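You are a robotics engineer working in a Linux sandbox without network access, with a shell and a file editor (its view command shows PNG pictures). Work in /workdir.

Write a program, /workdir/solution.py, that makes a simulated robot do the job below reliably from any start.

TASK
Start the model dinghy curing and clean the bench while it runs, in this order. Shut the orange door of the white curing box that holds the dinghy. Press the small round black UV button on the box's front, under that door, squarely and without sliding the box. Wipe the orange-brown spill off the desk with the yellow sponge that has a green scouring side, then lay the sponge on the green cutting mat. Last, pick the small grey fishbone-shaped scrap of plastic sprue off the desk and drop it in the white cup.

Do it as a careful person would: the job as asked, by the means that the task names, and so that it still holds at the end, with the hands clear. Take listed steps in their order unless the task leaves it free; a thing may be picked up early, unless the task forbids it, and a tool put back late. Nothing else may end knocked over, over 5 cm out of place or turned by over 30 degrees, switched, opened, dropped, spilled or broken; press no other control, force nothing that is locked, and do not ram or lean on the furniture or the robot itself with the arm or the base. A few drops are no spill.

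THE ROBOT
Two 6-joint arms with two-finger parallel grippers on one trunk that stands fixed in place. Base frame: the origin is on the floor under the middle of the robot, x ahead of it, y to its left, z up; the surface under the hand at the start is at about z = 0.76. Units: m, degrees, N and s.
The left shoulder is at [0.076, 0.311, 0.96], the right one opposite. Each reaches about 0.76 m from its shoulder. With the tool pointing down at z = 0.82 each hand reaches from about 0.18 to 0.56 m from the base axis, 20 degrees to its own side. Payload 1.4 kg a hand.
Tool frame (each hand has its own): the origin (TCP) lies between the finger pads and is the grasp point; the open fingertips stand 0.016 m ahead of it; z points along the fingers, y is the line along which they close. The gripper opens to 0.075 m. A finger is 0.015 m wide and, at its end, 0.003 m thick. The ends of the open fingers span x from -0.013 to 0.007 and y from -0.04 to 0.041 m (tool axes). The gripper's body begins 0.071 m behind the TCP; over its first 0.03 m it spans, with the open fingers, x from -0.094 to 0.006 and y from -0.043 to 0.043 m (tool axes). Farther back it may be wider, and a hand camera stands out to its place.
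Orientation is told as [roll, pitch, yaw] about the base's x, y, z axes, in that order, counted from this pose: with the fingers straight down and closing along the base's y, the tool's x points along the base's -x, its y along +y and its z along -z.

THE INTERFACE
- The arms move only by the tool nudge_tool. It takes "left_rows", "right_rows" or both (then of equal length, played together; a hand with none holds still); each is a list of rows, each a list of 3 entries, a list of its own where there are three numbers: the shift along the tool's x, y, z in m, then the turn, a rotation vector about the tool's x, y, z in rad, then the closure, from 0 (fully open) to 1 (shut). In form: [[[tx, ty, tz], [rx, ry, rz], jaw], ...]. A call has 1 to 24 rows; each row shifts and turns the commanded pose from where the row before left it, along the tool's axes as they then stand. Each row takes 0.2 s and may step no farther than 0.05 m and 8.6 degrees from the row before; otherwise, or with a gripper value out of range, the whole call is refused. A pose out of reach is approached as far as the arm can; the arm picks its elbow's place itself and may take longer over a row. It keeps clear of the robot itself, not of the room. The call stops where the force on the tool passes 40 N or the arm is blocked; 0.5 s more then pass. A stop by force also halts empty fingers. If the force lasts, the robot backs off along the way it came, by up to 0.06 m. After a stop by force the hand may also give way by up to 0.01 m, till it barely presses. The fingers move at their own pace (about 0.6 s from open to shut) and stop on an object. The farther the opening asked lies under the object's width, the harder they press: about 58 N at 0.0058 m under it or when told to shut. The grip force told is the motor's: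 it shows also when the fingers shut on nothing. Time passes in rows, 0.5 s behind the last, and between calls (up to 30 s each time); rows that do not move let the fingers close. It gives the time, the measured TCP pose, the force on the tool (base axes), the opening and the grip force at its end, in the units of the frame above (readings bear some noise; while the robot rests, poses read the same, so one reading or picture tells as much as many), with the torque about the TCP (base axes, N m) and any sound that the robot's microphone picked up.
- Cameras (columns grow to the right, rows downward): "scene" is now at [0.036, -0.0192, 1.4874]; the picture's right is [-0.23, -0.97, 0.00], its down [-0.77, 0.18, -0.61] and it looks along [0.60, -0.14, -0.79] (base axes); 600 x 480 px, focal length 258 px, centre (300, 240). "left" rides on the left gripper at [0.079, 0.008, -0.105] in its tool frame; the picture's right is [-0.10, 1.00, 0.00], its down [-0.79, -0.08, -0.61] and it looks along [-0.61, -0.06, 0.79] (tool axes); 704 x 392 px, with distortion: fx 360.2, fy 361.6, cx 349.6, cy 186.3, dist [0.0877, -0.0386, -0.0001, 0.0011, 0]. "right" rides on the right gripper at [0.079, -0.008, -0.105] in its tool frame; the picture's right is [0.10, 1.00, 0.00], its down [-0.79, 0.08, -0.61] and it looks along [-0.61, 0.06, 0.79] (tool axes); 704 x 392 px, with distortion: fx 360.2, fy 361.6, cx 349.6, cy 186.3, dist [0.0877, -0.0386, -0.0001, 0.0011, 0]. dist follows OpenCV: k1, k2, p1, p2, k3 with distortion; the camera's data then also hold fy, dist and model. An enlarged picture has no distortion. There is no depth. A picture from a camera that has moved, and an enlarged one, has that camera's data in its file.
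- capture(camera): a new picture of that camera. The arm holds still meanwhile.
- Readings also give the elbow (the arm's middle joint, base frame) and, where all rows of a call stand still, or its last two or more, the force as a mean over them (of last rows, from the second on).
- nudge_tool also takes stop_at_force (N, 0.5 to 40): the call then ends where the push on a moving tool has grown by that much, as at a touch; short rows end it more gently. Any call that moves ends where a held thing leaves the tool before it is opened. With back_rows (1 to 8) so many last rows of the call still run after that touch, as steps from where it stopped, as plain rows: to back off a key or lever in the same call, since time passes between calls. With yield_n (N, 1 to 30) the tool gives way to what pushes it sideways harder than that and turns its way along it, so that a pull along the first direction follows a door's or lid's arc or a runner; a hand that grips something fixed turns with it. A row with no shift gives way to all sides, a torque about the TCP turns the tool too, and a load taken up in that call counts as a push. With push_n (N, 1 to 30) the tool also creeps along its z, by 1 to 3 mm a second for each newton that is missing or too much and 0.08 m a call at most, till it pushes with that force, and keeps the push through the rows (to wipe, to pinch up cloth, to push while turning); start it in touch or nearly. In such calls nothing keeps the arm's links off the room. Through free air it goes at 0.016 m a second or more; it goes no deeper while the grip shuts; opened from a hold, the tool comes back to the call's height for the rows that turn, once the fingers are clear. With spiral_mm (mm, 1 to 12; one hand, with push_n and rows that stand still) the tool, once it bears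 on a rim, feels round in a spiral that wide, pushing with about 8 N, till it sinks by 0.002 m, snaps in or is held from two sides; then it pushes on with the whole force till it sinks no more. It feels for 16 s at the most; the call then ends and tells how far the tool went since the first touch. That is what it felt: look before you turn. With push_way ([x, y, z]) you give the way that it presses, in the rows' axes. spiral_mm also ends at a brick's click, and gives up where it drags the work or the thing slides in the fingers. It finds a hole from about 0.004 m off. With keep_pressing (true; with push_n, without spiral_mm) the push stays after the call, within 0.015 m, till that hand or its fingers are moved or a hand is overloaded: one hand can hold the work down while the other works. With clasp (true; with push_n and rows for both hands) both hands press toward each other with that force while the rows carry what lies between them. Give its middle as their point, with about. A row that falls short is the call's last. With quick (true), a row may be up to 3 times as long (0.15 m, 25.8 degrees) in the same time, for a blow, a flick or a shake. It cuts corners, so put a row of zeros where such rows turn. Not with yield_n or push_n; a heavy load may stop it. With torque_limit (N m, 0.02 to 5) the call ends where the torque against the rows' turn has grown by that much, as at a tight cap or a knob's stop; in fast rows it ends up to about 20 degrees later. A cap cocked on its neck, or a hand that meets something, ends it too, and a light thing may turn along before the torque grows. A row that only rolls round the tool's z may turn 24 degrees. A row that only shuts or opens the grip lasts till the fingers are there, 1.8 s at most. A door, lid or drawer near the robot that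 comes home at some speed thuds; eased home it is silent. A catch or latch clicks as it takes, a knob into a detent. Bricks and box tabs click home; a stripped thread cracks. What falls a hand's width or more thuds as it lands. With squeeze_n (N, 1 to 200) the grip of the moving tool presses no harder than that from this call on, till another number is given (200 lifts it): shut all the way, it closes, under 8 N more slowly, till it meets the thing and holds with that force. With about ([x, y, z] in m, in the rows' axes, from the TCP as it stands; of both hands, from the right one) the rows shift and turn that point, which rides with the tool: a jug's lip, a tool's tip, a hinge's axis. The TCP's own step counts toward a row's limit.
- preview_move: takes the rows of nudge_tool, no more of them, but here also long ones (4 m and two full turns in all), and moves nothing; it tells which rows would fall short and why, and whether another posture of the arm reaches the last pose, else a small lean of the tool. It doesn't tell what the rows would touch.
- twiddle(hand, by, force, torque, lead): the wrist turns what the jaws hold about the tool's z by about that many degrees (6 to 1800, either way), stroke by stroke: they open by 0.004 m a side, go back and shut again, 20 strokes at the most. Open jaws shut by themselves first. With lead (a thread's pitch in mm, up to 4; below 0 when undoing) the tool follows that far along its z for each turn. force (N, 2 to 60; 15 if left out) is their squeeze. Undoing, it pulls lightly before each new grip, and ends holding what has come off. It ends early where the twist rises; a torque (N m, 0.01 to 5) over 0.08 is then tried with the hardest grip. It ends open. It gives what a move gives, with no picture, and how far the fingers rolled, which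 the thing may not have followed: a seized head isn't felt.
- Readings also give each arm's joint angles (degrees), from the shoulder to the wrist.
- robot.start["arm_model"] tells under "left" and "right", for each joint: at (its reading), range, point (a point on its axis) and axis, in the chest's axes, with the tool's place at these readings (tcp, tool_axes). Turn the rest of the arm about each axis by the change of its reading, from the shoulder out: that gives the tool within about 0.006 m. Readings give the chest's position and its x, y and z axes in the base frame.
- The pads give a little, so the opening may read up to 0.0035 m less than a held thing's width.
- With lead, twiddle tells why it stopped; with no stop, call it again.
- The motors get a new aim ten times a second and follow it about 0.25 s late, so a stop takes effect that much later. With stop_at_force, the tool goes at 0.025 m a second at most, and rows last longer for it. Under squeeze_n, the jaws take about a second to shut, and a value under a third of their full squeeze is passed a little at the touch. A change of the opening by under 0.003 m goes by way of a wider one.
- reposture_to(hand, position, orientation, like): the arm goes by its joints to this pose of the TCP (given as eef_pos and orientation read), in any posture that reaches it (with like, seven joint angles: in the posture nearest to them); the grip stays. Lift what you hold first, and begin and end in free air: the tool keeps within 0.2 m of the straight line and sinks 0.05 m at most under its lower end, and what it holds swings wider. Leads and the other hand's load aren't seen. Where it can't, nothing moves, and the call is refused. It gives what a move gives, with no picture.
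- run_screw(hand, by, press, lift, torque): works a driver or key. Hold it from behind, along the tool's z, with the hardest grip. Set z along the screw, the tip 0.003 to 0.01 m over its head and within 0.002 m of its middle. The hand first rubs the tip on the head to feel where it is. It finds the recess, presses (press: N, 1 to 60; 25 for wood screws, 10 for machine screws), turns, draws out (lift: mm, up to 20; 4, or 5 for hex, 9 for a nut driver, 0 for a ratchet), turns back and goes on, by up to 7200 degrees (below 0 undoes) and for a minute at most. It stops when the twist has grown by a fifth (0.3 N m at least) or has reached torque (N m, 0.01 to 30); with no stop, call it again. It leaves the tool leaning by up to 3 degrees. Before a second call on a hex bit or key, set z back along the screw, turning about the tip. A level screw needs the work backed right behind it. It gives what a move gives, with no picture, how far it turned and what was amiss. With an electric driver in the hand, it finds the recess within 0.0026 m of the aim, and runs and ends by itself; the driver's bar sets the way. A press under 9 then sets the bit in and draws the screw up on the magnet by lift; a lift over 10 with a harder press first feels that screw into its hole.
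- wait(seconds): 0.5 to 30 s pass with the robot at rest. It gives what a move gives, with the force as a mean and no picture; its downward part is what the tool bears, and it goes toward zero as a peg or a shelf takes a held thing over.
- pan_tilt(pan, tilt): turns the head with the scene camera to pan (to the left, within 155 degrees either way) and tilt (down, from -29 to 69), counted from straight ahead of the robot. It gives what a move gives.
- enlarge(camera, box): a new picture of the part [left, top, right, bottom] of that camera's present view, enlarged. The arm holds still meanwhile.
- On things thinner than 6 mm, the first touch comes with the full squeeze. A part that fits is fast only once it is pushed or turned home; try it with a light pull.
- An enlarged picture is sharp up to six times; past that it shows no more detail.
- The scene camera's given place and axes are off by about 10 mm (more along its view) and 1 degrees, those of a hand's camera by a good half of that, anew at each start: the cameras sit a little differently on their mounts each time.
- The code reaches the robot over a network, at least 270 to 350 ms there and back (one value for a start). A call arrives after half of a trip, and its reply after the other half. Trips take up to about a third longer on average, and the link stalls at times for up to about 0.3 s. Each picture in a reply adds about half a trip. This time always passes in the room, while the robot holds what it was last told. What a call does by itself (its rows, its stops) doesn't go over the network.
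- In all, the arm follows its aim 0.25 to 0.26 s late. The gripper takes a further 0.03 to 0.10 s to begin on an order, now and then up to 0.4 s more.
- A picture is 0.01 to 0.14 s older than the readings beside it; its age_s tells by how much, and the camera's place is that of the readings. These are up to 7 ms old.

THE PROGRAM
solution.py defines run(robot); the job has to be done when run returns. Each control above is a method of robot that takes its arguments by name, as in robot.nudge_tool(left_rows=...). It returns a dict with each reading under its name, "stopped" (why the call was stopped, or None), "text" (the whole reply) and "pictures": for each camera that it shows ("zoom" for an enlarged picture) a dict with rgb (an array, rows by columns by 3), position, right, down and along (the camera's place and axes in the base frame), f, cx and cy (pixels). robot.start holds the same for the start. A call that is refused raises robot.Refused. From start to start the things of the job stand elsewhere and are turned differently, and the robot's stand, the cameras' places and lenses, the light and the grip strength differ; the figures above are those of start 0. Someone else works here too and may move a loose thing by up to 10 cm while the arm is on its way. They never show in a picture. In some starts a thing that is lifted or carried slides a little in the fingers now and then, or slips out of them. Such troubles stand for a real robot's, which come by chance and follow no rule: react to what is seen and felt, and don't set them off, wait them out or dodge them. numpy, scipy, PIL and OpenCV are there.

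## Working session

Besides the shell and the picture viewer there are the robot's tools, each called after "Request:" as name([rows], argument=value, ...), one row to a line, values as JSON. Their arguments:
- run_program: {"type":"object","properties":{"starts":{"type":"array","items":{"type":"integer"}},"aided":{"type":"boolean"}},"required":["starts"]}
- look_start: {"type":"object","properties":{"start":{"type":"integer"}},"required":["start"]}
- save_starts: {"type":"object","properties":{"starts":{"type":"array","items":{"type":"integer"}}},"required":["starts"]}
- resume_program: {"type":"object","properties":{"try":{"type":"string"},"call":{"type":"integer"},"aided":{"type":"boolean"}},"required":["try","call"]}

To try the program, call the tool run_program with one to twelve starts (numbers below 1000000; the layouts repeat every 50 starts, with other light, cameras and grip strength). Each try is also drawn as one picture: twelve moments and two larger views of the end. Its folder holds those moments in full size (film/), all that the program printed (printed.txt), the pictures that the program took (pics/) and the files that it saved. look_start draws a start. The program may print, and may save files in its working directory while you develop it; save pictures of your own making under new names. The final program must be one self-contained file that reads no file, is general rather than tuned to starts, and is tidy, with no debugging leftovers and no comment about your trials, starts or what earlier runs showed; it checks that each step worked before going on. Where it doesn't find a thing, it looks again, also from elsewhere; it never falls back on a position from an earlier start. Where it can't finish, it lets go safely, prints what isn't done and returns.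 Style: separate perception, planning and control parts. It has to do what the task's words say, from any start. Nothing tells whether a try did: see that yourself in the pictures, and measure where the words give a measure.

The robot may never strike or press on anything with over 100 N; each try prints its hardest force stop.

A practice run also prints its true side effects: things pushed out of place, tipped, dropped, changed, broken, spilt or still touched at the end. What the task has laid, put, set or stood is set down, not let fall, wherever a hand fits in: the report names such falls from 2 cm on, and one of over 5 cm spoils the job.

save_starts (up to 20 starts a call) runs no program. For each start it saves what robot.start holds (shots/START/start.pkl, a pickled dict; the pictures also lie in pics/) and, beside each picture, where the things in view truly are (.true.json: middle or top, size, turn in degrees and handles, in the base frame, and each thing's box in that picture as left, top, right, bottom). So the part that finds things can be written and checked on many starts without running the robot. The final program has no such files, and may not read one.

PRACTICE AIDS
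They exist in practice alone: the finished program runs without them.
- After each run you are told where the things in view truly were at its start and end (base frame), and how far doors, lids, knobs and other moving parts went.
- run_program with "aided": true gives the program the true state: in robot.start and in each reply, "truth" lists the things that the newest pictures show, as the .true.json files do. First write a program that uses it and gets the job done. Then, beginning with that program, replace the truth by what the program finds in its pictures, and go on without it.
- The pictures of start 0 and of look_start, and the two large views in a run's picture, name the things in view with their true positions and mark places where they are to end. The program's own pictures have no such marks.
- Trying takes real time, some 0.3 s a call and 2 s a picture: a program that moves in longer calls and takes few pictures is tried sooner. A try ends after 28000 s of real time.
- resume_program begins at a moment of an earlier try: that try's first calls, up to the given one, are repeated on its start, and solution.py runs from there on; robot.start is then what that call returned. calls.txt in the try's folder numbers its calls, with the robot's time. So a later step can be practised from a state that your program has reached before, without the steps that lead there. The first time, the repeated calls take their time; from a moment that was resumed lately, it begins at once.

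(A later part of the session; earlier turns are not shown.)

```bash
cd /workdir; ls; ls src dev runs; cat src/a_head.py src/c_plan.py
```

```text
dev
pics
runs
shots
solution.py
src
start0
dev:
a2.py
a3.py
a4.py
a5.py
a6.py
a7.py
base0.py
base1.py
cal.pkl
cal2.pkl
e2.py
e3.py
e4.py
e5.py
e6.py
h.png
h2.png
k1.py
kin0.py
m0.png
m1.png
m2.png
m3.png
matfit.py
sheet.py
show.py
tab.py
tips.py
xlog.py

runs:
002_start1
004_start25
005_start3
006_start11
006_start4
006_start6
006_start8
007_start37
008_start37

src:
a_head.py
c_plan.py
d_ctrl.py
"""Start the curing box and clean the bench.

The head camera maps the desk, each arm is calibrated on the cutting mat, and
every grasp or press is aimed once more through the camera of its own hand.

Parts: geometry, perception, planning, control, and the job that uses them.
Units are metres, degrees and newtons. Poses are 4 x 4 matrices in the base frame.
"""
import itertools
from dataclasses import dataclass, field

import cv2
import numpy as np
from scipy.ndimage import map_coordinates
from scipy.optimize import least_squares, minimize
from scipy.spatial.transform import Rotation

# =============================================================================
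# Geometry
# =============================================================================

UP = np.array([0.0, 0.0, 1.0])
DESK_Z = 0.76

# Sizes of the things. Each has its own frame on the desk, with z up.
MAT_SIZE = np.array([0.22, 0.30, 0.003])
SPONGE_SIZE = np.array([0.09, 0.06, 0.031])
SPRUE_LENGTH = 0.06
CUP_RADIUS, CUP_FOOT_RADIUS, CUP_HEIGHT = 0.027, 0.020, 0.06
# The box's frame is under the middle of its front, with x pointing into it.
BOX_SIZE = np.array([0.18, 0.20, 0.19])
BUTTON = np.array([-0.004, -0.065, 0.027])
HINGE = np.array([-0.003, 0.101, 0.0])
DOOR_WIDTH, DOOR_BOTTOM = 0.20, 0.052

# The point between the ends of the fingers, in the tool frame.
FINGERTIP = np.array([0.004, 0.0, 0.016])
FULL_OPENING = 0.075
TOOL_DOWN = np.diag([-1.0, 1.0, -1.0])


class Trouble(Exception):
    """A step of the job could not be done."""


def rotation(axes, angles):
    return Rotation.from_euler(axes, angles, degrees=True).as_matrix()


def rigid(turn, place):
    """Poses from rotation matrices and positions (both may be stacked)."""
    turn, place = np.asarray(turn), np.asarray(place)
    pose = np.zeros(np.broadcast_shapes(turn.shape[:-2], place.shape[:-1]) + (4, 4))
    pose[..., :3, :3], pose[..., :3, 3], pose[..., 3, 3] = turn, place, 1.0
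    return pose


def on_desk(x, y, yaw=0.0, z=DESK_Z):
    return rigid(rotation("z", yaw), [x, y, z])


def apply(pose, points):
    return np.asarray(points) @ pose[:3, :3].T + pose[:3, 3]


def shifted(pose, shift):
    return rigid(pose[..., :3, :3], pose[..., :3, 3] + shift)


def yaw_of(pose):
    return np.degrees(np.arctan2(pose[1, 0], pose[0, 0]))


def direction(heading):
    return np.array([np.cos(np.radians(heading)), np.sin(np.radians(heading)), 0.0])


def apart(first, second):
    """Distance along the desk between two poses."""
    return np.linalg.norm(first[:2, 3] - second[:2, 3])


def tool_pose(point, heading, tilt, roll=0.0, tool_point=(0.0, 0.0, 0.0)):
    """Pose with tool_point at point, the fingers leaning by tilt from straight down toward heading."""
    turn = rotation("ZYZ", [heading, -tilt, roll]) @ TOOL_DOWN
    return rigid(turn, point - turn @ np.asarray(tool_point))


def between(start, end, step=0.02, turn_step=4.0):
    """Poses along the straight way from start (left out) to end."""
    turn = Rotation.from_matrix(start[:3, :3].T @ end[:3, :3]).as_rotvec(degrees=True)
    shift = end[:3, 3] - start[:3, 3]
    count = int(np.ceil(max(np.linalg.norm(shift) / step, np.linalg.norm(turn) / turn_step, 1.0)))
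    part = np.arange(1, count + 1)[:, None] / count
    return rigid(start[:3, :3] @ Rotation.from_rotvec(part * turn, degrees=True).as_matrix(),
                 start[:3, 3] + part * shift)


def door_pose(box, angle):
    """Frame at the hinge: the door runs along -y and its outer face looks along -x."""
    return box @ rigid(rotation("z", -angle), HINGE)


# =============================================================================
# Planning
# =============================================================================

class Arm:
    """Kinematics of one arm. Joints: swing, shoulder, elbow, wrist pitch, wrist yaw, roll."""

    LOW = np.array([-140.0, -88.0, 2.0, -88.0, -88.0, -118.0])
    HIGH = np.array([140.0, 118.0, 175.0, 88.0, 88.0, 118.0])
    SHOULDER_OUT, UPPER, WRIST = 0.02, 0.264, 0.074
    FORE, FORE_BEND = np.hypot(0.245, 0.06), np.arctan2(0.06, 0.245)
    WRIST_TO_TOOL = np.array([0.044, 0.0, 0.1663])

    def __init__(self, side, offsets=np.zeros(6), shift=np.zeros(3)):
        """offsets and shift are what the true joints and base differ by from those read."""
        self.side, self.offsets, self.shift = side, offsets, shift
        self.base = np.array([0.06, 0.3 * side, 0.96]) + shift

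    def links(self, joints):
        """Tool poses, and the places of elbow, wrist pitch motor and wrist yaw motor."""
        swing, shoulder, elbow, pitch, yaw, roll = np.radians(np.atleast_2d(joints) + self.offsets).T
        out = np.stack([np.cos(swing), np.sin(swing), 0 * swing], -1)

        def along(angle):
            return out * np.sin(angle)[:, None] + UP * np.cos(angle)[:, None]

        lean = shoulder + elbow + pitch - np.pi
        at_elbow = self.base + self.SHOULDER_OUT * out + self.UPPER * along(shoulder)
        at_pitch = at_elbow + self.FORE * along(shoulder + elbow - self.FORE_BEND)
        at_wrist = at_pitch - self.WRIST * along(lean)
        turn = (Rotation.from_euler("z", swing[:, None])
                * Rotation.from_euler("YXZ", np.c_[lean, yaw, roll])).as_matrix() @ TOOL_DOWN
        tool = rigid(turn, at_wrist + turn @ self.WRIST_TO_TOOL)
        return tool, at_elbow, at_pitch, at_wrist + 0.055 * along(lean + np.pi / 2)

    def pose(self, joints):
        poses = self.links(joints)[0]
        return poses[0] if np.ndim(joints) == 1 else poses

    def joints(self, poses):
        """Joint angles for tool poses; not-a-number where a pose is too far away."""
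        stack = np.reshape(poses, (-1, 4, 4))
        wrist = stack[:, :3, 3] - stack[:, :3, :3] @ self.WRIST_TO_TOOL - self.base
        swing = np.arctan2(wrist[:, 1], wrist[:, 0])
        local = Rotation.from_euler("z", -swing[:, None]).as_matrix() @ stack[:, :3, :3] @ TOOL_DOWN
        lean = np.arctan2(local[:, 0, 2], local[:, 2, 2])
        yaw = -np.arcsin(np.clip(local[:, 1, 2], -1, 1))
        roll = np.arctan2(local[:, 1, 0], local[:, 1, 1])
        out = np.hypot(wrist[:, 0], wrist[:, 1]) - self.SHOULDER_OUT + self.WRIST * np.sin(lean)
        up = wrist[:, 2] + self.WRIST * np.cos(lean)
        span = np.hypot(out, up)
        with np.errstate(invalid="ignore"):
            shoulder = np.arctan2(out, up) - np.arccos(
                (self.UPPER ** 2 + span ** 2 - self.FORE ** 2) / (2 * self.UPPER * span))
        elbow = np.arctan2(out - self.UPPER * np.sin(shoulder), up - self.UPPER * np.cos(shoulder))
        elbow = (elbow + self.FORE_BEND - shoulder) % (2 * np.pi)
        joints = np.degrees(np.c_[swing, shoulder, elbow, lean - shoulder - elbow + np.pi, yaw, roll])
        joints -= self.offsets
        return joints[0] if np.ndim(poses) == 2 else joints

    def slack(self, joints):
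        """Degrees left to the nearest joint limit or to a stretched elbow."""
        joints = np.atleast_2d(joints)
        room = np.minimum(joints - self.LOW, self.HIGH - joints).min(-1)
        return np.nan_to_num(np.minimum(room, (joints[:, 2] - 30.0) / 2), nan=-90.0)

    def heading_to(self, point):
        return np.degrees(np.arctan2(point[1] - self.base[1], point[0] - self.base[0]))

    def spheres(self, joints, opening, load=()):
        """Centres (posture, sphere, 3) and radii of spheres that cover hand, load and forearm."""
        tool, elbow, pitch_motor, yaw_motor = self.links(joints)
        hand = np.array(hand_spheres(opening) + list(load))
        centres = np.einsum("nij,sj->nsi", tool[:, :3, :3], hand[:, :3]) + tool[:, None, :3, 3]
        forearm = [elbow + part * (pitch_motor - elbow) for part in (0.25, 0.5, 0.75, 1.0)]
        return (np.concatenate([centres, np.stack(forearm + [yaw_motor], 1)], 1),
                np.r_[hand[:, 3], [0.045] * 4, 0.04])


FINGER_SPHERES = 6


def hand_spheres(opening):
    """(x, y, z, radius) in the tool frame; the first FINGER_SPHERES are the fingers' ends."""
    finger = [(0.003, 0.002, 0.012, 0.004), (-0.002, 0.003, 0.0, 0.007), (-0.006, 0.005, -0.015, 0.010),
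              (-0.010, 0.010, -0.032, 0.014), (-0.016, 0.014, -0.052, 0.018),
              (-0.045, 0.014, -0.066, 0.016), (-0.078, 0.014, -0.068, 0.016)]
    fingers = [(x, side * (opening / 2 + y), z, radius) for x, y, z, radius in finger for side in (-1, 1)]
    plate = [(x, y, -0.084, 0.017) for x in (-0.081, -0.044, -0.007) for y in (-0.031, 0.0, 0.031)]
    barrel = [(-0.044, 0.0, z, 0.034) for z in (-0.115, -0.145, -0.175, -0.205)]
    camera = [(0.005, 0.0, -0.12, 0.012), (0.03, 0.0, -0.118, 0.012), (0.055, 0.0, -0.116, 0.012),
              (0.087, 0.0, -0.115, 0.024)]
    return fingers + plate + barrel + camera


@dataclass
class Solid:
    """An obstacle: a cuboid between two corners of a frame, or an upright cylinder within them."""
    name: str
    frame: np.ndarray
    low: tuple
    high: tuple
    round: bool = False

    def distance(self, points):
        low, high = np.array(self.low), np.array(self.high)
        local = (points - self.frame[:3, 3]) @ self.frame[:3, :3] - (low + high) / 2
        beyond = np.abs(local) - (high - low) / 2
        if self.round:
            beyond[..., 0] = beyond[..., 1] = np.hypot(local[..., 0], local[..., 1]) - high[0]
            beyond = beyond[..., 1:]
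        return np.linalg.norm(np.maximum(beyond, 0), axis=-1) + np.minimum(beyond.max(-1), 0)


@dataclass
class Bench:
    """What is known of the things on the desk."""
    mat: np.ndarray = None
    box: np.ndarray = None
    door_angle: float = 0.0
    cup: np.ndarray = None
    sponge: np.ndarray = None
    sprue: np.ndarray = None
    spill: np.ndarray = field(default_factory=lambda: np.zeros((0, 3)))

    def solids(self, without=()):
        solids = [Solid("desk", on_desk(0, 0), (-1, -2, -1), (2, 2, 0))]
        if self.box is not None:
            door, (depth, width, height) = door_pose(self.box, self.door_angle), BOX_SIZE
            solids += [Solid("box", self.box, (0, -width / 2, 0), (depth, width / 2, height)),
                       Solid("back row", self.box, (0.06, -2, 0), (1, 0, 0.12)),
                       Solid("door", door, (-0.003, -DOOR_WIDTH, DOOR_BOTTOM), (0.003, 0, height)),
                       Solid("handle", door, (-0.034, -0.186, 0.08), (0, -0.172, 0.16))]
        if self.cup is not None:
            solids.append(cup_solid(self.cup))
        if self.sponge is not None:
            solids.append(Solid("sponge", self.sponge, SPONGE_SIZE * [-0.5, -0.5, 0], SPONGE_SIZE * [0.5, 0.5, 1]))
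        return [solid for solid in solids if solid.name not in without]


def cup_solid(cup):
    return Solid("cup", cup, (-CUP_RADIUS, -CUP_RADIUS, 0), (CUP_RADIUS, CUP_RADIUS, CUP_HEIGHT), round=True)


def clearance(arm, joints, solids, opening, load=(), touching=()):
    """Least gap to the solids for each posture. The fingers' ends may meet those named in touching."""
    centres, radii = arm.spheres(np.nan_to_num(joints), opening, load)
    least = np.full(len(centres), 1.0)
    for solid in solids:
        gaps = solid.distance(centres) - radii
        least = np.minimum(least, gaps[:, FINGER_SPHERES if solid.name in touching else 0:].min(1))
    return np.where(arm.slack(joints) > 1.0, least, -1.0)


def joint_line(start, end, step=3.0):
    count = max(int(np.ceil(np.abs(end - start).max() / step)), 1)
    return start + np.arange(1, count + 1)[:, None] / count * (end - start)


def plan_transit(arm, start, goal, solids, opening, load=(), wanted=0.035):
    """Joint path to a goal pose through free air, by way of raised or drawn-back poses if need be."""
    def detours(joints):
        pose = arm.pose(joints)
        back = -direction(arm.heading_to(pose[:3, 3]))
        found = arm.joints(np.array([shifted(pose, rise * UP + retreat * back)
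                                     for rise in (0.0, 0.05, 0.1, 0.16) for retreat in (0.0, 0.07, 0.15)]))
        return [joints] + list(found[1:][arm.slack(found[1:]) > 2.0])

    end = arm.joints(goal)
    if arm.slack(end)[0] < 1.0:
        raise Trouble("a pose is out of reach")
    at_ends = clearance(arm, np.array([start, end]), solids, opening, load)
    best, best_lack = None, np.inf
    routes = [np.array([start, first, last, end]) for first in detours(start) for last in detours(end)]
    for route in sorted(routes, key=lambda stops: np.abs(np.diff(stops, axis=0)).sum()):
        path = np.vstack([joint_line(a, b) for a, b in zip(route, route[1:]) if np.abs(a - b).max() > 1e-6]
                         or [end])
        tips = arm.pose(path)[:, :3, 3]
        needed = np.minimum.reduce([np.full(len(path), wanted),
                                    at_ends[0] + 0.2 * np.linalg.norm(tips - arm.pose(start)[:3, 3], axis=1),
                                    at_ends[1] + 0.2 * np.linalg.norm(tips - goal[:3, 3], axis=1)])
        lack = (needed - clearance(arm, path, solids, opening, load)).max()
        if lack < best_lack:
            best, best_lack = path, lack
        if lack < 0.003:
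            break
    if best_lack > 0.02:
        raise Trouble("no free way for the arm")
    return best


def rest_pose(arm):
    """Beside the robot, out of the head camera's view of the work."""
    return tool_pose(np.array([0.2, 0.5 * arm.side, 1.0]), 40.0 * arm.side, 0.0)


def mat_view_pose(arm, mat, turn):
    """High over the desk, with the mat just beyond the fingertips in the hand camera's picture."""
    middle = mat[:3, 3]
    poses = np.array([tool_pose(middle, arm.heading_to(middle) + turn, tilt, tool_point=(-0.125, 0.0, 0.29))
                      for tilt in (5.0, 12.0, 19.0, 26.0)])
    return poses[np.argmax(np.minimum(arm.slack(arm.joints(poses)), 8.0))]
```

```bash
cd /workdir; cat src/d_ctrl.py dev/xlog.py dev/e6.py dev/sheet.py dev/show.py
```

```text
# =============================================================================
# Control
# =============================================================================

class Hand:
    """Moves one arm. Poses given to it and told by it are true ones, as far as it is calibrated."""

    MAX_ROWS = 24

    def __init__(self, robot, name):
        self.robot, self.name = robot, name
        self.nominal = self.arm = Arm(1 if name == "left" else -1)
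        self.camera_shift = np.zeros(3)
        self.reply, self.jaw = robot.start, 0.0
        self.sounds = []
        self._take_aim_from_reading()

    @property
    def read_pose(self):
        return rigid(rotation("xyz", self.reply[self.name + "_orientation"]) @ TOOL_DOWN,
                     self.reply[self.name + "_eef_pos"])

    @property
    def joints(self):
        return self.nominal.joints(self.read_pose)

    @property
    def pose(self):
        return self.arm.pose(self.joints)

    @property
    def opening(self):
        return self.reply[self.name + "_finger_gap"]

    @property
    def goal(self):
        """The pose that the hand was last sent to."""
        return self.arm.pose(self.aim)

    def _take_aim_from_reading(self):
        self.aim = self.joints
        self.command = self.aim.copy()

    def _send(self, rows, **options):
        self.reply = self.robot.nudge_tool(**{self.name + "_rows": rows}, **options)
        self.sounds = [line for line in self.reply["text"].splitlines() if line.startswith("heard")]
        return not self.reply["stopped"] and "out of reach" not in self.reply["text"]

    def _command(self, path, **options):
        """Command joint postures, one row each. False if the robot ended a call early."""
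        poses = self.nominal.pose(np.vstack([self.command, path]))
        poses = np.concatenate([poses[:1]] + [between(a, b, 0.048, 8.4) for a, b in zip(poses, poses[1:])])
        steps = np.linalg.inv(poses[:-1]) @ poses[1:]
        turns = Rotation.from_matrix(steps[:, :3, :3]).as_rotvec()
        rows = [[shift.tolist(), turn.tolist(), self.jaw] for shift, turn in zip(steps[:, :3, 3], turns)]
        for first in range(0, len(rows), self.MAX_ROWS):
            if not self._send(rows[first:first + self.MAX_ROWS], **options):
                self._take_aim_from_reading()
                return False
        self.command = path[-1].copy()
        return True

    def follow(self, path, keep_trim=False, **options):
        """Run along joint postures. The trim that settle() found is kept or faded out."""
        if self.arm.slack(path).min() < 0.0:
            raise Trouble("a pose is out of reach")
        fade = np.ones(len(path)) if keep_trim else np.linspace(1, 0, len(path) + 1)[1:]
        commands = path + fade[:, None] * (self.command - self.aim)
        self.aim = path[-1].copy()
        return self._command(np.clip(commands, Arm.LOW + 0.5, Arm.HIGH - 0.5), **options)

    def line(self, *poses, step=0.02, **options):
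        """Go straight from pose to pose, by step a row."""
        corners = [self.goal, *poses]
        way = np.concatenate([between(a, b, step, 6.0) for a, b in zip(corners, corners[1:])])
        return self.follow(self.arm.joints(way), **options)

    def travel(self, pose, solids, load=()):
        """Go to a pose through free air."""
        opening = max(self.opening, FULL_OPENING * (1 - self.jaw))
        path = plan_transit(self.arm, self.aim, pose, solids, opening, load)
        if not self.follow(np.vstack([path[1:-1:2], path[-1]])):
            raise Trouble("the %s arm was stopped on its way" % self.name)

    def settle(self, tolerance=0.002, tries=3):
        """Trim the command until the soft joints have brought the tool to its goal."""
        for _ in range(tries):
            if np.linalg.norm(self.pose[:3, 3] - self.goal[:3, 3]) < tolerance:
                return
            trim = np.clip(self.command - self.joints, -4.0, 4.0)
            self._command(np.clip(self.aim + trim, Arm.LOW + 0.5, Arm.HIGH - 0.5)[None])

    def open_to(self, opening):
        self.jaw = float(np.clip(1 - opening / FULL_OPENING, 0, 1))
        self._send([[[0, 0, 0], [0, 0, 0], self.jaw]] * 2)

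    def grip(self, force):
        """Shut the fingers with that force and tell how far apart they stay."""
        self.jaw = 1.0
        self._send([[[0, 0, 0], [0, 0, 0], self.jaw]] * 4, squeeze_n=force)
        return self.opening


import pickle
np.set_printoptions(precision=4,suppress=True,linewidth=200)
class Rec:
    def __init__(s,robot): s.robot=robot; s.log=[]; s.T={}; s.tr(robot.start)
    def tr(s,r):
        for t in r.get('truth',[]) or []:
            if 'centre' in t: s.T[t['name']]=t
    def add(s,r,key,tag,hand=None):
        s.tr(r); c=r['pictures'][key]
        s.log.append(dict(tag=tag,pic=c,read=None if hand is None else hand.read_pose,hand=hand and hand.name,gap=hand and hand.opening,T=dict(s.T))); return c
    def cap(s,cam,tag='',hand=None):
        c=s.add(s.robot.capture(camera=cam),cam,tag,hand)
        if cam=='scene': s.sc=c
        return c
    def zoom(s,P,w,tag=''):
        c=s.sc; d=np.asarray(P)-c['position']; z=d@c['along']; u,v=c['cx']+c['f']*(d@c['right'])/z, c['cy']+c['f']*(d@c['down'])/z
        hh=w*.8; u=np.clip(u,w,600-w); v=np.clip(v,hh,480-hh)
        return s.add(s.robot.enlarge(camera='scene',box=[int(u-w),int(v-hh),int(u+w),int(v+hh)]),'zoom',tag)
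    def save(s): pickle.dump(s.log,open('log.pkl','wb'))
    def bench(s):
        T=s.T; b=Bench(); f=lambda n,yaw=0:on_desk(*T[n]['centre'][:2],yaw)
        b.mat=f('work mat'); p=T['curing box door']['pivot']; b.box=on_desk(p[0]+.003,p[1]-.101); b.door_angle=T['curing box door']['now']
        b.cup=f('mixing cup'); b.sprue=f('scrap sprue',T['scrap sprue']['yaw'])
        c=np.array(T['sponge']['corners'])[:,:2]; e=max([c[1]-c[0],c[2]-c[1]],key=np.linalg.norm); b.sponge=f('sponge',np.degrees(np.arctan2(e[1],e[0])))
        return b
def show(h,tag=''):
    r=h.reply; n=h.name
    extra=[l for l in r['text'].split('\n') if not l.startswith(('left_','right_','chest','head','time_s')) and 'joints allow' not in l]
    print(tag,n[0],'t',r['time_s'],'pos',h.pose[:3,3],'err',((h.pose-h.goal)[:3,3]*1e3).round(1),'F',r[n+'_force'],'gap',h.opening,r[n+'_grasp_force'],r['stopped'] or '',extra or '')
def run(robot):
    x=Rec(robot); H={n:Hand(robot,n) for n in ('left','right')}
    b=x.bench()
    for h in H.values(): h.travel(rest_pose(h.arm),b.solids())
    robot.pan_tilt(pan=3,tilt=55); c=x.cap('scene','wide'); k=c['f']/270
    x.zoom(b.mat[:3,3],70*k,'mat'); x.zoom(b.box[:3,3]+[0,0,0.07],55*k,'box')
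    x.zoom([0.40,0.2,.76],100*k,'left'); x.zoom([0.45,-0.02,.76],100*k,'mid')
    for n in ('right','left'):
        h=H[n]
        for turn in (-20,20):
            h.travel(mat_view_pose(h.arm,b.mat,turn),b.solids()); x.cap(n,'cal',h)
        if n=='right': h.travel(rest_pose(h.arm),b.solids())
    def hover(thing,z,heads,tilts,tag,back):
        P=np.array([tool_pose(thing[:3,3]+z*UP,a,t,tool_point=(0,0,back)) for t in tilts for a in heads])
        q=h.arm.joints(P); ok=(h.arm.slack(q)>5)&(clearance(h.arm,q,b.solids(),.075)>0.03)
        if not ok.any(): print('no pose',tag); return
        h.travel(P[ok.argmax()],b.solids()); x.cap('left',tag,h); show(h,tag)
    y=yaw_of(b.sponge); hover(b.sponge,0.03,[y,y+180],[0,10,20,30],'sponge',0.06)
    y=yaw_of(b.sprue); hover(b.sprue,0.0,[y,y+180],[0,10,20,30],'sprue',0.06)
    y=h.arm.heading_to(b.cup[:3,3]); hover(b.cup,0.05,[y,y+30,y+60,y-30],[0,15,30,45,60],'cup',0.07)
    x.save()
import cv2,numpy as np
def sheet(ims,cols,path='/workdir/dev/h.png',scale=1.0,labels=None):
    H=max(i.shape[0] for i in ims);W=max(i.shape[1] for i in ims)
    rows=(len(ims)+cols-1)//cols
    M=np.zeros((rows*H,cols*W,3),np.uint8)
    for k,i in enumerate(ims):
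        if i.ndim==2: i=np.dstack([i]*3)
        i=np.ascontiguousarray(i).copy()
        if labels: cv2.putText(i,str(labels[k]),(5,22),0,0.7,(255,255,0),2)
        M[k//cols*H:k//cols*H+i.shape[0],k%cols*W:k%cols*W+i.shape[1]]=i
    if scale!=1: M=cv2.resize(M,None,fx=scale,fy=scale,interpolation=cv2.INTER_AREA)
    cv2.imwrite(path,M[...,::-1])
import sys,pickle; sys.path.insert(0,'/workdir/dev')
from sheet import sheet
L=pickle.load(open(f'/workdir/runs/{sys.argv[1]}/log.pkl','rb'))
tags=sys.argv[2].split(','); cols=int(sys.argv[3]) if len(sys.argv)>3 else 3; sc=float(sys.argv[4]) if len(sys.argv)>4 else 1
S=[(i,e) for i,e in enumerate(L) if e['tag'] in tags or str(i) in tags]
sheet([e['pic']['rgb'] for i,e in S],cols,scale=sc,labels=[f"{i} {e['tag']}" for i,e in S])
```

Request:
run_program(starts=[50,52,53,57], aided=true)

```text
start 50: the program ran to its end; ended at 37 s after 21 calls; force stops 0; side effects: sponge was laid on the spill, not wiped over it; picture: runs/009_start50/film.png
truly, at the start (base frame, m): curing box door middle [0.616, 0.154, 0.881], turned to 50.0 degrees (shut 0.0, open 110.0); curing box start button middle [0.698, 0.055, 0.787], slid to -0.0 (shut 0.0, open 0.002); sponge middle [0.512, -0.048, 0.776]; work mat top [0.5, -0.28, 0.763], turned -90.0 degrees; scrap sprue middle [0.511, 0.146, 0.762], turned 154.0 degrees; mixing cup middle [0.633, -0.037, 0.79], turned -126.0 degrees; work mat middle [0.5, -0.28, 0.761], turned -90.0 degrees
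truly, at the end (base frame, m): curing box door middle [0.616, 0.154, 0.881], turned to 50.0 degrees (shut 0.0, open 110.0); curing box start button middle [0.698, 0.055, 0.787], slid to -0.0 (shut 0.0, open 0.002); sponge middle [0.512, -0.048, 0.776]; work mat top [0.5, -0.28, 0.763], turned -90.0 degrees; scrap sprue middle [0.511, 0.146, 0.762], turned 154.0 degrees; mixing cup middle [0.633, -0.037, 0.79], turned -126.0 degrees; resin dinghy middle [0.79, 0.12, 0.823], turned -90.0 degrees; curing box middle [0.79, 0.12, 0.855], turned -90.0 degrees; parts scale tare button middle [0.822, -0.129, 0.779], slid to -0.0 (shut 0.0, open 0.002); work mat middle [0.5, -0.28, 0.761], turned -90.0 degrees; parts scale middle [0.88, -0.09, 0.769], turned -90.0 degrees; resin crane middle [0.898, -0.099, 0.813], turned -90.0 degrees; battery charger middle [0.82, -0.24, 0.783], turned -90.0 degrees; charger start button middle [0.784, -0.288, 0.796], slid to -0.0 (shut 0.0, open 0.002); battery charger cord middle [0.954, -0.247, 0.767]
truly, parts that move: curing box door turns from 0 (shut) to 110 (open) degrees: 50 at the start, 50 to 50 on the way, 50 at the end; curing box start button slides from 0 (shut) to 2 (open) mm: -0 at the start, -0 to -0 on the way, -0 at the end; parts scale tare button slides from 0 (shut) to 2 (open) mm: -0 at the start, -0 to -0 on the way, -0 at the end; charger start button slides from 0 (shut) to 2 (open) mm: -0 at the start, -0 to -0 on the way, -0 at the end
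sponge l t 33.3 pos [ 0.5045 -0.0194  0.8508] err [1.6 0.  8.8] F [3.7, -3.0, 1.4] gap 0.0749 0.1  
no pose sprue
cup l t 35.9 pos [ 0.59   -0.0143  0.8651] err [-0.3 -2.4  5.6] F [2.7, -1.5, 0.0] gap 0.0749 0.1

start 52: the program ran to its end; ended at 47 s after 24 calls; force stops 0; side effects: sponge was laid on the spill, not wiped over it; picture: runs/009_start52/film.png
truly, at the start (base frame, m): curing box door middle [0.566, 0.204, 0.881], turned to 50.0 degrees (shut 0.0, open 110.0); sponge middle [0.418, -0.001, 0.776]; work mat top [0.45, -0.23, 0.763], turned -90.0 degrees; scrap sprue middle [0.302, 0.269, 0.762], turned 111.0 degrees; mixing cup middle [0.503, 0.111, 0.79], turned -35.0 degrees; work mat middle [0.45, -0.23, 0.761], turned -90.0 degrees
truly, at the end (base frame, m): curing box door middle [0.566, 0.204, 0.881], turned to 50.0 degrees (shut 0.0, open 110.0); curing box start button middle [0.648, 0.105, 0.787], slid to -0.0 (shut 0.0, open 0.002); sponge middle [0.418, -0.001, 0.776]; work mat top [0.45, -0.23, 0.763], turned -90.0 degrees; scrap sprue middle [0.302, 0.269, 0.762], turned 111.0 degrees; mixing cup middle [0.503, 0.111, 0.79], turned -35.0 degrees; resin dinghy middle [0.74, 0.17, 0.823], turned -90.0 degrees; curing box middle [0.74, 0.17, 0.855], turned -90.0 degrees; work mat middle [0.45, -0.23, 0.761], turned -90.0 degrees; parts scale tare button middle [0.772, -0.079, 0.779], slid to -0.0 (shut 0.0, open 0.002); parts scale middle [0.83, -0.04, 0.769], turned -90.0 degrees; resin crane middle [0.848, -0.049, 0.813], turned -90.0 degrees; battery charger middle [0.77, -0.19, 0.783], turned -90.0 degrees; charger start button middle [0.734, -0.238, 0.796], slid to -0.0 (shut 0.0, open 0.002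)
truly, parts that move: curing box door turns from 0 (shut) to 110 (open) degrees: 50 at the start, 50 to 50 on the way, 50 at the end; curing box start button slides from 0 (shut) to 2 (open) mm: -0 at the start, -0 to -0 on the way, -0 at the end; parts scale tare button slides from 0 (shut) to 2 (open) mm: -0 at the start, -0 to -0 on the way, -0 at the end; charger start button slides from 0 (shut) to 2 (open) mm: -0 at the start, -0 to -0 on the way, -0 at the end
sponge l t 32.4 pos [ 0.4195 -0.0021  0.8548] err [ 1.5 -1.1  4.8] F [4.1, -3.8, 1.5] gap 0.075 0.1  
sprue l t 41.5 pos [0.3021 0.2695 0.8197] err [ 0.1  0.5 -0.3] F [4.6, -0.3, -0.8] gap 0.075 0.0  
cup l t 46.4 pos [0.462  0.0792 0.8622] err [-1.4 -2.1  2.7] F [-6.7, 5.7, -0.3] gap 0.075 0.0

start 53: the program ran to its end; ended at 40 s after 21 calls; force stops 0; side effects: sponge was laid on the spill, not wiped over it; picture: runs/009_start53/film.png
truly, at the start (base frame, m): curing box door middle [0.566, 0.204, 0.881], turned to 50.0 degrees (shut 0.0, open 110.0); sponge middle [0.292, 0.013, 0.776]; work mat top [0.45, -0.23, 0.763], turned -90.0 degrees; scrap sprue middle [0.452, 0.167, 0.762], turned 32.0 degrees; mixing cup middle [0.511, 0.001, 0.79], turned -102.0 degrees; work mat middle [0.45, -0.23, 0.761], turned -90.0 degrees
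truly, at the end (base frame, m): curing box door middle [0.566, 0.204, 0.881], turned to 50.0 degrees (shut 0.0, open 110.0); curing box start button middle [0.648, 0.105, 0.787], slid to -0.0 (shut 0.0, open 0.002); sponge middle [0.292, 0.013, 0.776]; work mat top [0.45, -0.23, 0.763], turned -90.0 degrees; scrap sprue middle [0.452, 0.167, 0.762], turned 32.0 degrees; mixing cup middle [0.511, 0.001, 0.79], turned -102.0 degrees; work mat middle [0.45, -0.23, 0.761], turned -90.0 degrees; resin dinghy middle [0.74, 0.17, 0.823], turned -90.0 degrees; curing box middle [0.74, 0.17, 0.855], turned -90.0 degrees; parts scale tare button middle [0.772, -0.079, 0.779], slid to -0.0 (shut 0.0, open 0.002); charger start button middle [0.734, -0.238, 0.796], slid to -0.0 (shut 0.0, open 0.002); parts scale middle [0.83, -0.04, 0.769], turned -90.0 degrees; battery charger middle [0.77, -0.19, 0.783], turned -90.0 degrees; resin crane middle [0.848, -0.049, 0.813], turned -90.0 degrees; spare rudder middle [0.4, -0.83, 0.762], turned -90.0 degrees
truly, parts that move: curing box door turns from 0 (shut) to 110 (open) degrees: 50 at the start, 50 to 50 on the way, 50 at the end; curing box start button slides from 0 (shut) to 2 (open) mm: -0 at the start, -0 to -0 on the way, -0 at the end; parts scale tare button slides from 0 (shut) to 2 (open) mm: -0 at the start, -0 to -0 on the way, -0 at the end; charger start button slides from 0 (shut) to 2 (open) mm: -0 at the start, -0 to -0 on the way, -0 at the end
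sponge l t 34.9 pos [0.2913 0.0111 0.8466] err [-0.7 -1.9 -3.4] F [2.3, -4.7, -1.0] gap 0.0749 0.0  
no pose sprue
cup l t 39.1 pos [0.4799 0.0204 0.873 ] err [-1.9  0.1  2.4] F [-8.3, 5.0, -1.2] gap 0.0749 0.1

start 57: the program ran to its end; ended at 36 s after 21 calls; force stops 0; side effects: sponge was laid on the spill, not wiped over it; picture: runs/009_start57/film.png
truly, at the start (base frame, m): curing box door middle [0.516, 0.154, 0.881], turned to 50.0 degrees (shut 0.0, open 110.0); sponge middle [0.306, -0.069, 0.776]; work mat top [0.4, -0.28, 0.763], turned -90.0 degrees; scrap sprue middle [0.384, 0.079, 0.762], turned -81.0 degrees; mixing cup middle [0.555, -0.099, 0.79], turned 106.0 degrees; work mat middle [0.4, -0.28, 0.761], turned -90.0 degrees
truly, at the end (base frame, m): curing box door middle [0.516, 0.154, 0.881], turned to 50.0 degrees (shut 0.0, open 110.0); curing box start button middle [0.598, 0.055, 0.787], slid to -0.0 (shut 0.0, open 0.002); sponge middle [0.306, -0.069, 0.776]; work mat top [0.4, -0.28, 0.763], turned -90.0 degrees; scrap sprue middle [0.384, 0.079, 0.762], turned -81.0 degrees; mixing cup middle [0.579, -0.179, 0.79], turned 102.0 degrees; parts scale tare button middle [0.722, -0.129, 0.779], slid to -0.0 (shut 0.0, open 0.002); work mat middle [0.4, -0.28, 0.761], turned -90.0 degrees; resin dinghy middle [0.69, 0.12, 0.823], turned -90.0 degrees; curing box middle [0.69, 0.12, 0.855], turned -90.0 degrees; battery charger middle [0.72, -0.24, 0.783], turned -90.0 degrees; parts scale middle [0.78, -0.09, 0.769], turned -90.0 degrees; charger start button middle [0.684, -0.288, 0.796], slid to -0.0 (shut 0.0, open 0.002); resin crane middle [0.798, -0.099, 0.813], turned -90.0 degrees;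 battery charger cord middle [0.854, -0.247, 0.767]; curing box plug middle [0.923, 0.04, 0.822], turned -90.0 degrees
truly, parts that move: curing box door turns from 0 (shut) to 110 (open) degrees: 50 at the start, 50 to 50 on the way, 50 at the end; curing box start button slides from 0 (shut) to 2 (open) mm: -0 at the start, -0 to -0 on the way, -0 at the end; parts scale tare button slides from 0 (shut) to 2 (open) mm: -0 at the start, -0 to -0 on the way, -0 at the end; charger start button slides from 0 (shut) to 2 (open) mm: -0 at the start, -0 to -0 on the way, -0 at the end
sponge l t 32.1 pos [ 0.3056 -0.0702  0.8539] err [-0.4 -1.2  3.9] F [-6.9, 11.5, -1.1] gap 0.075 0.1  
no pose sprue
cup l t 35.6 pos [ 0.5185 -0.0704  0.872 ] err [ 2.  -2.5 12.5] F [0.2, -0.6, 3.3] gap 0.075 0.1
```

```bash
cd /workdir; python3 dev/show.py 009_start52 wide,mat,box,left,mid,cal,sponge,sprue,cup 3 0.85; cp dev/h.png dev/h2.png;  python3 dev/show.py 009_start57 wide,mat,box,left,mid,cal,sponge,sprue,cup 3 0.85
```

```text
(no output)
```

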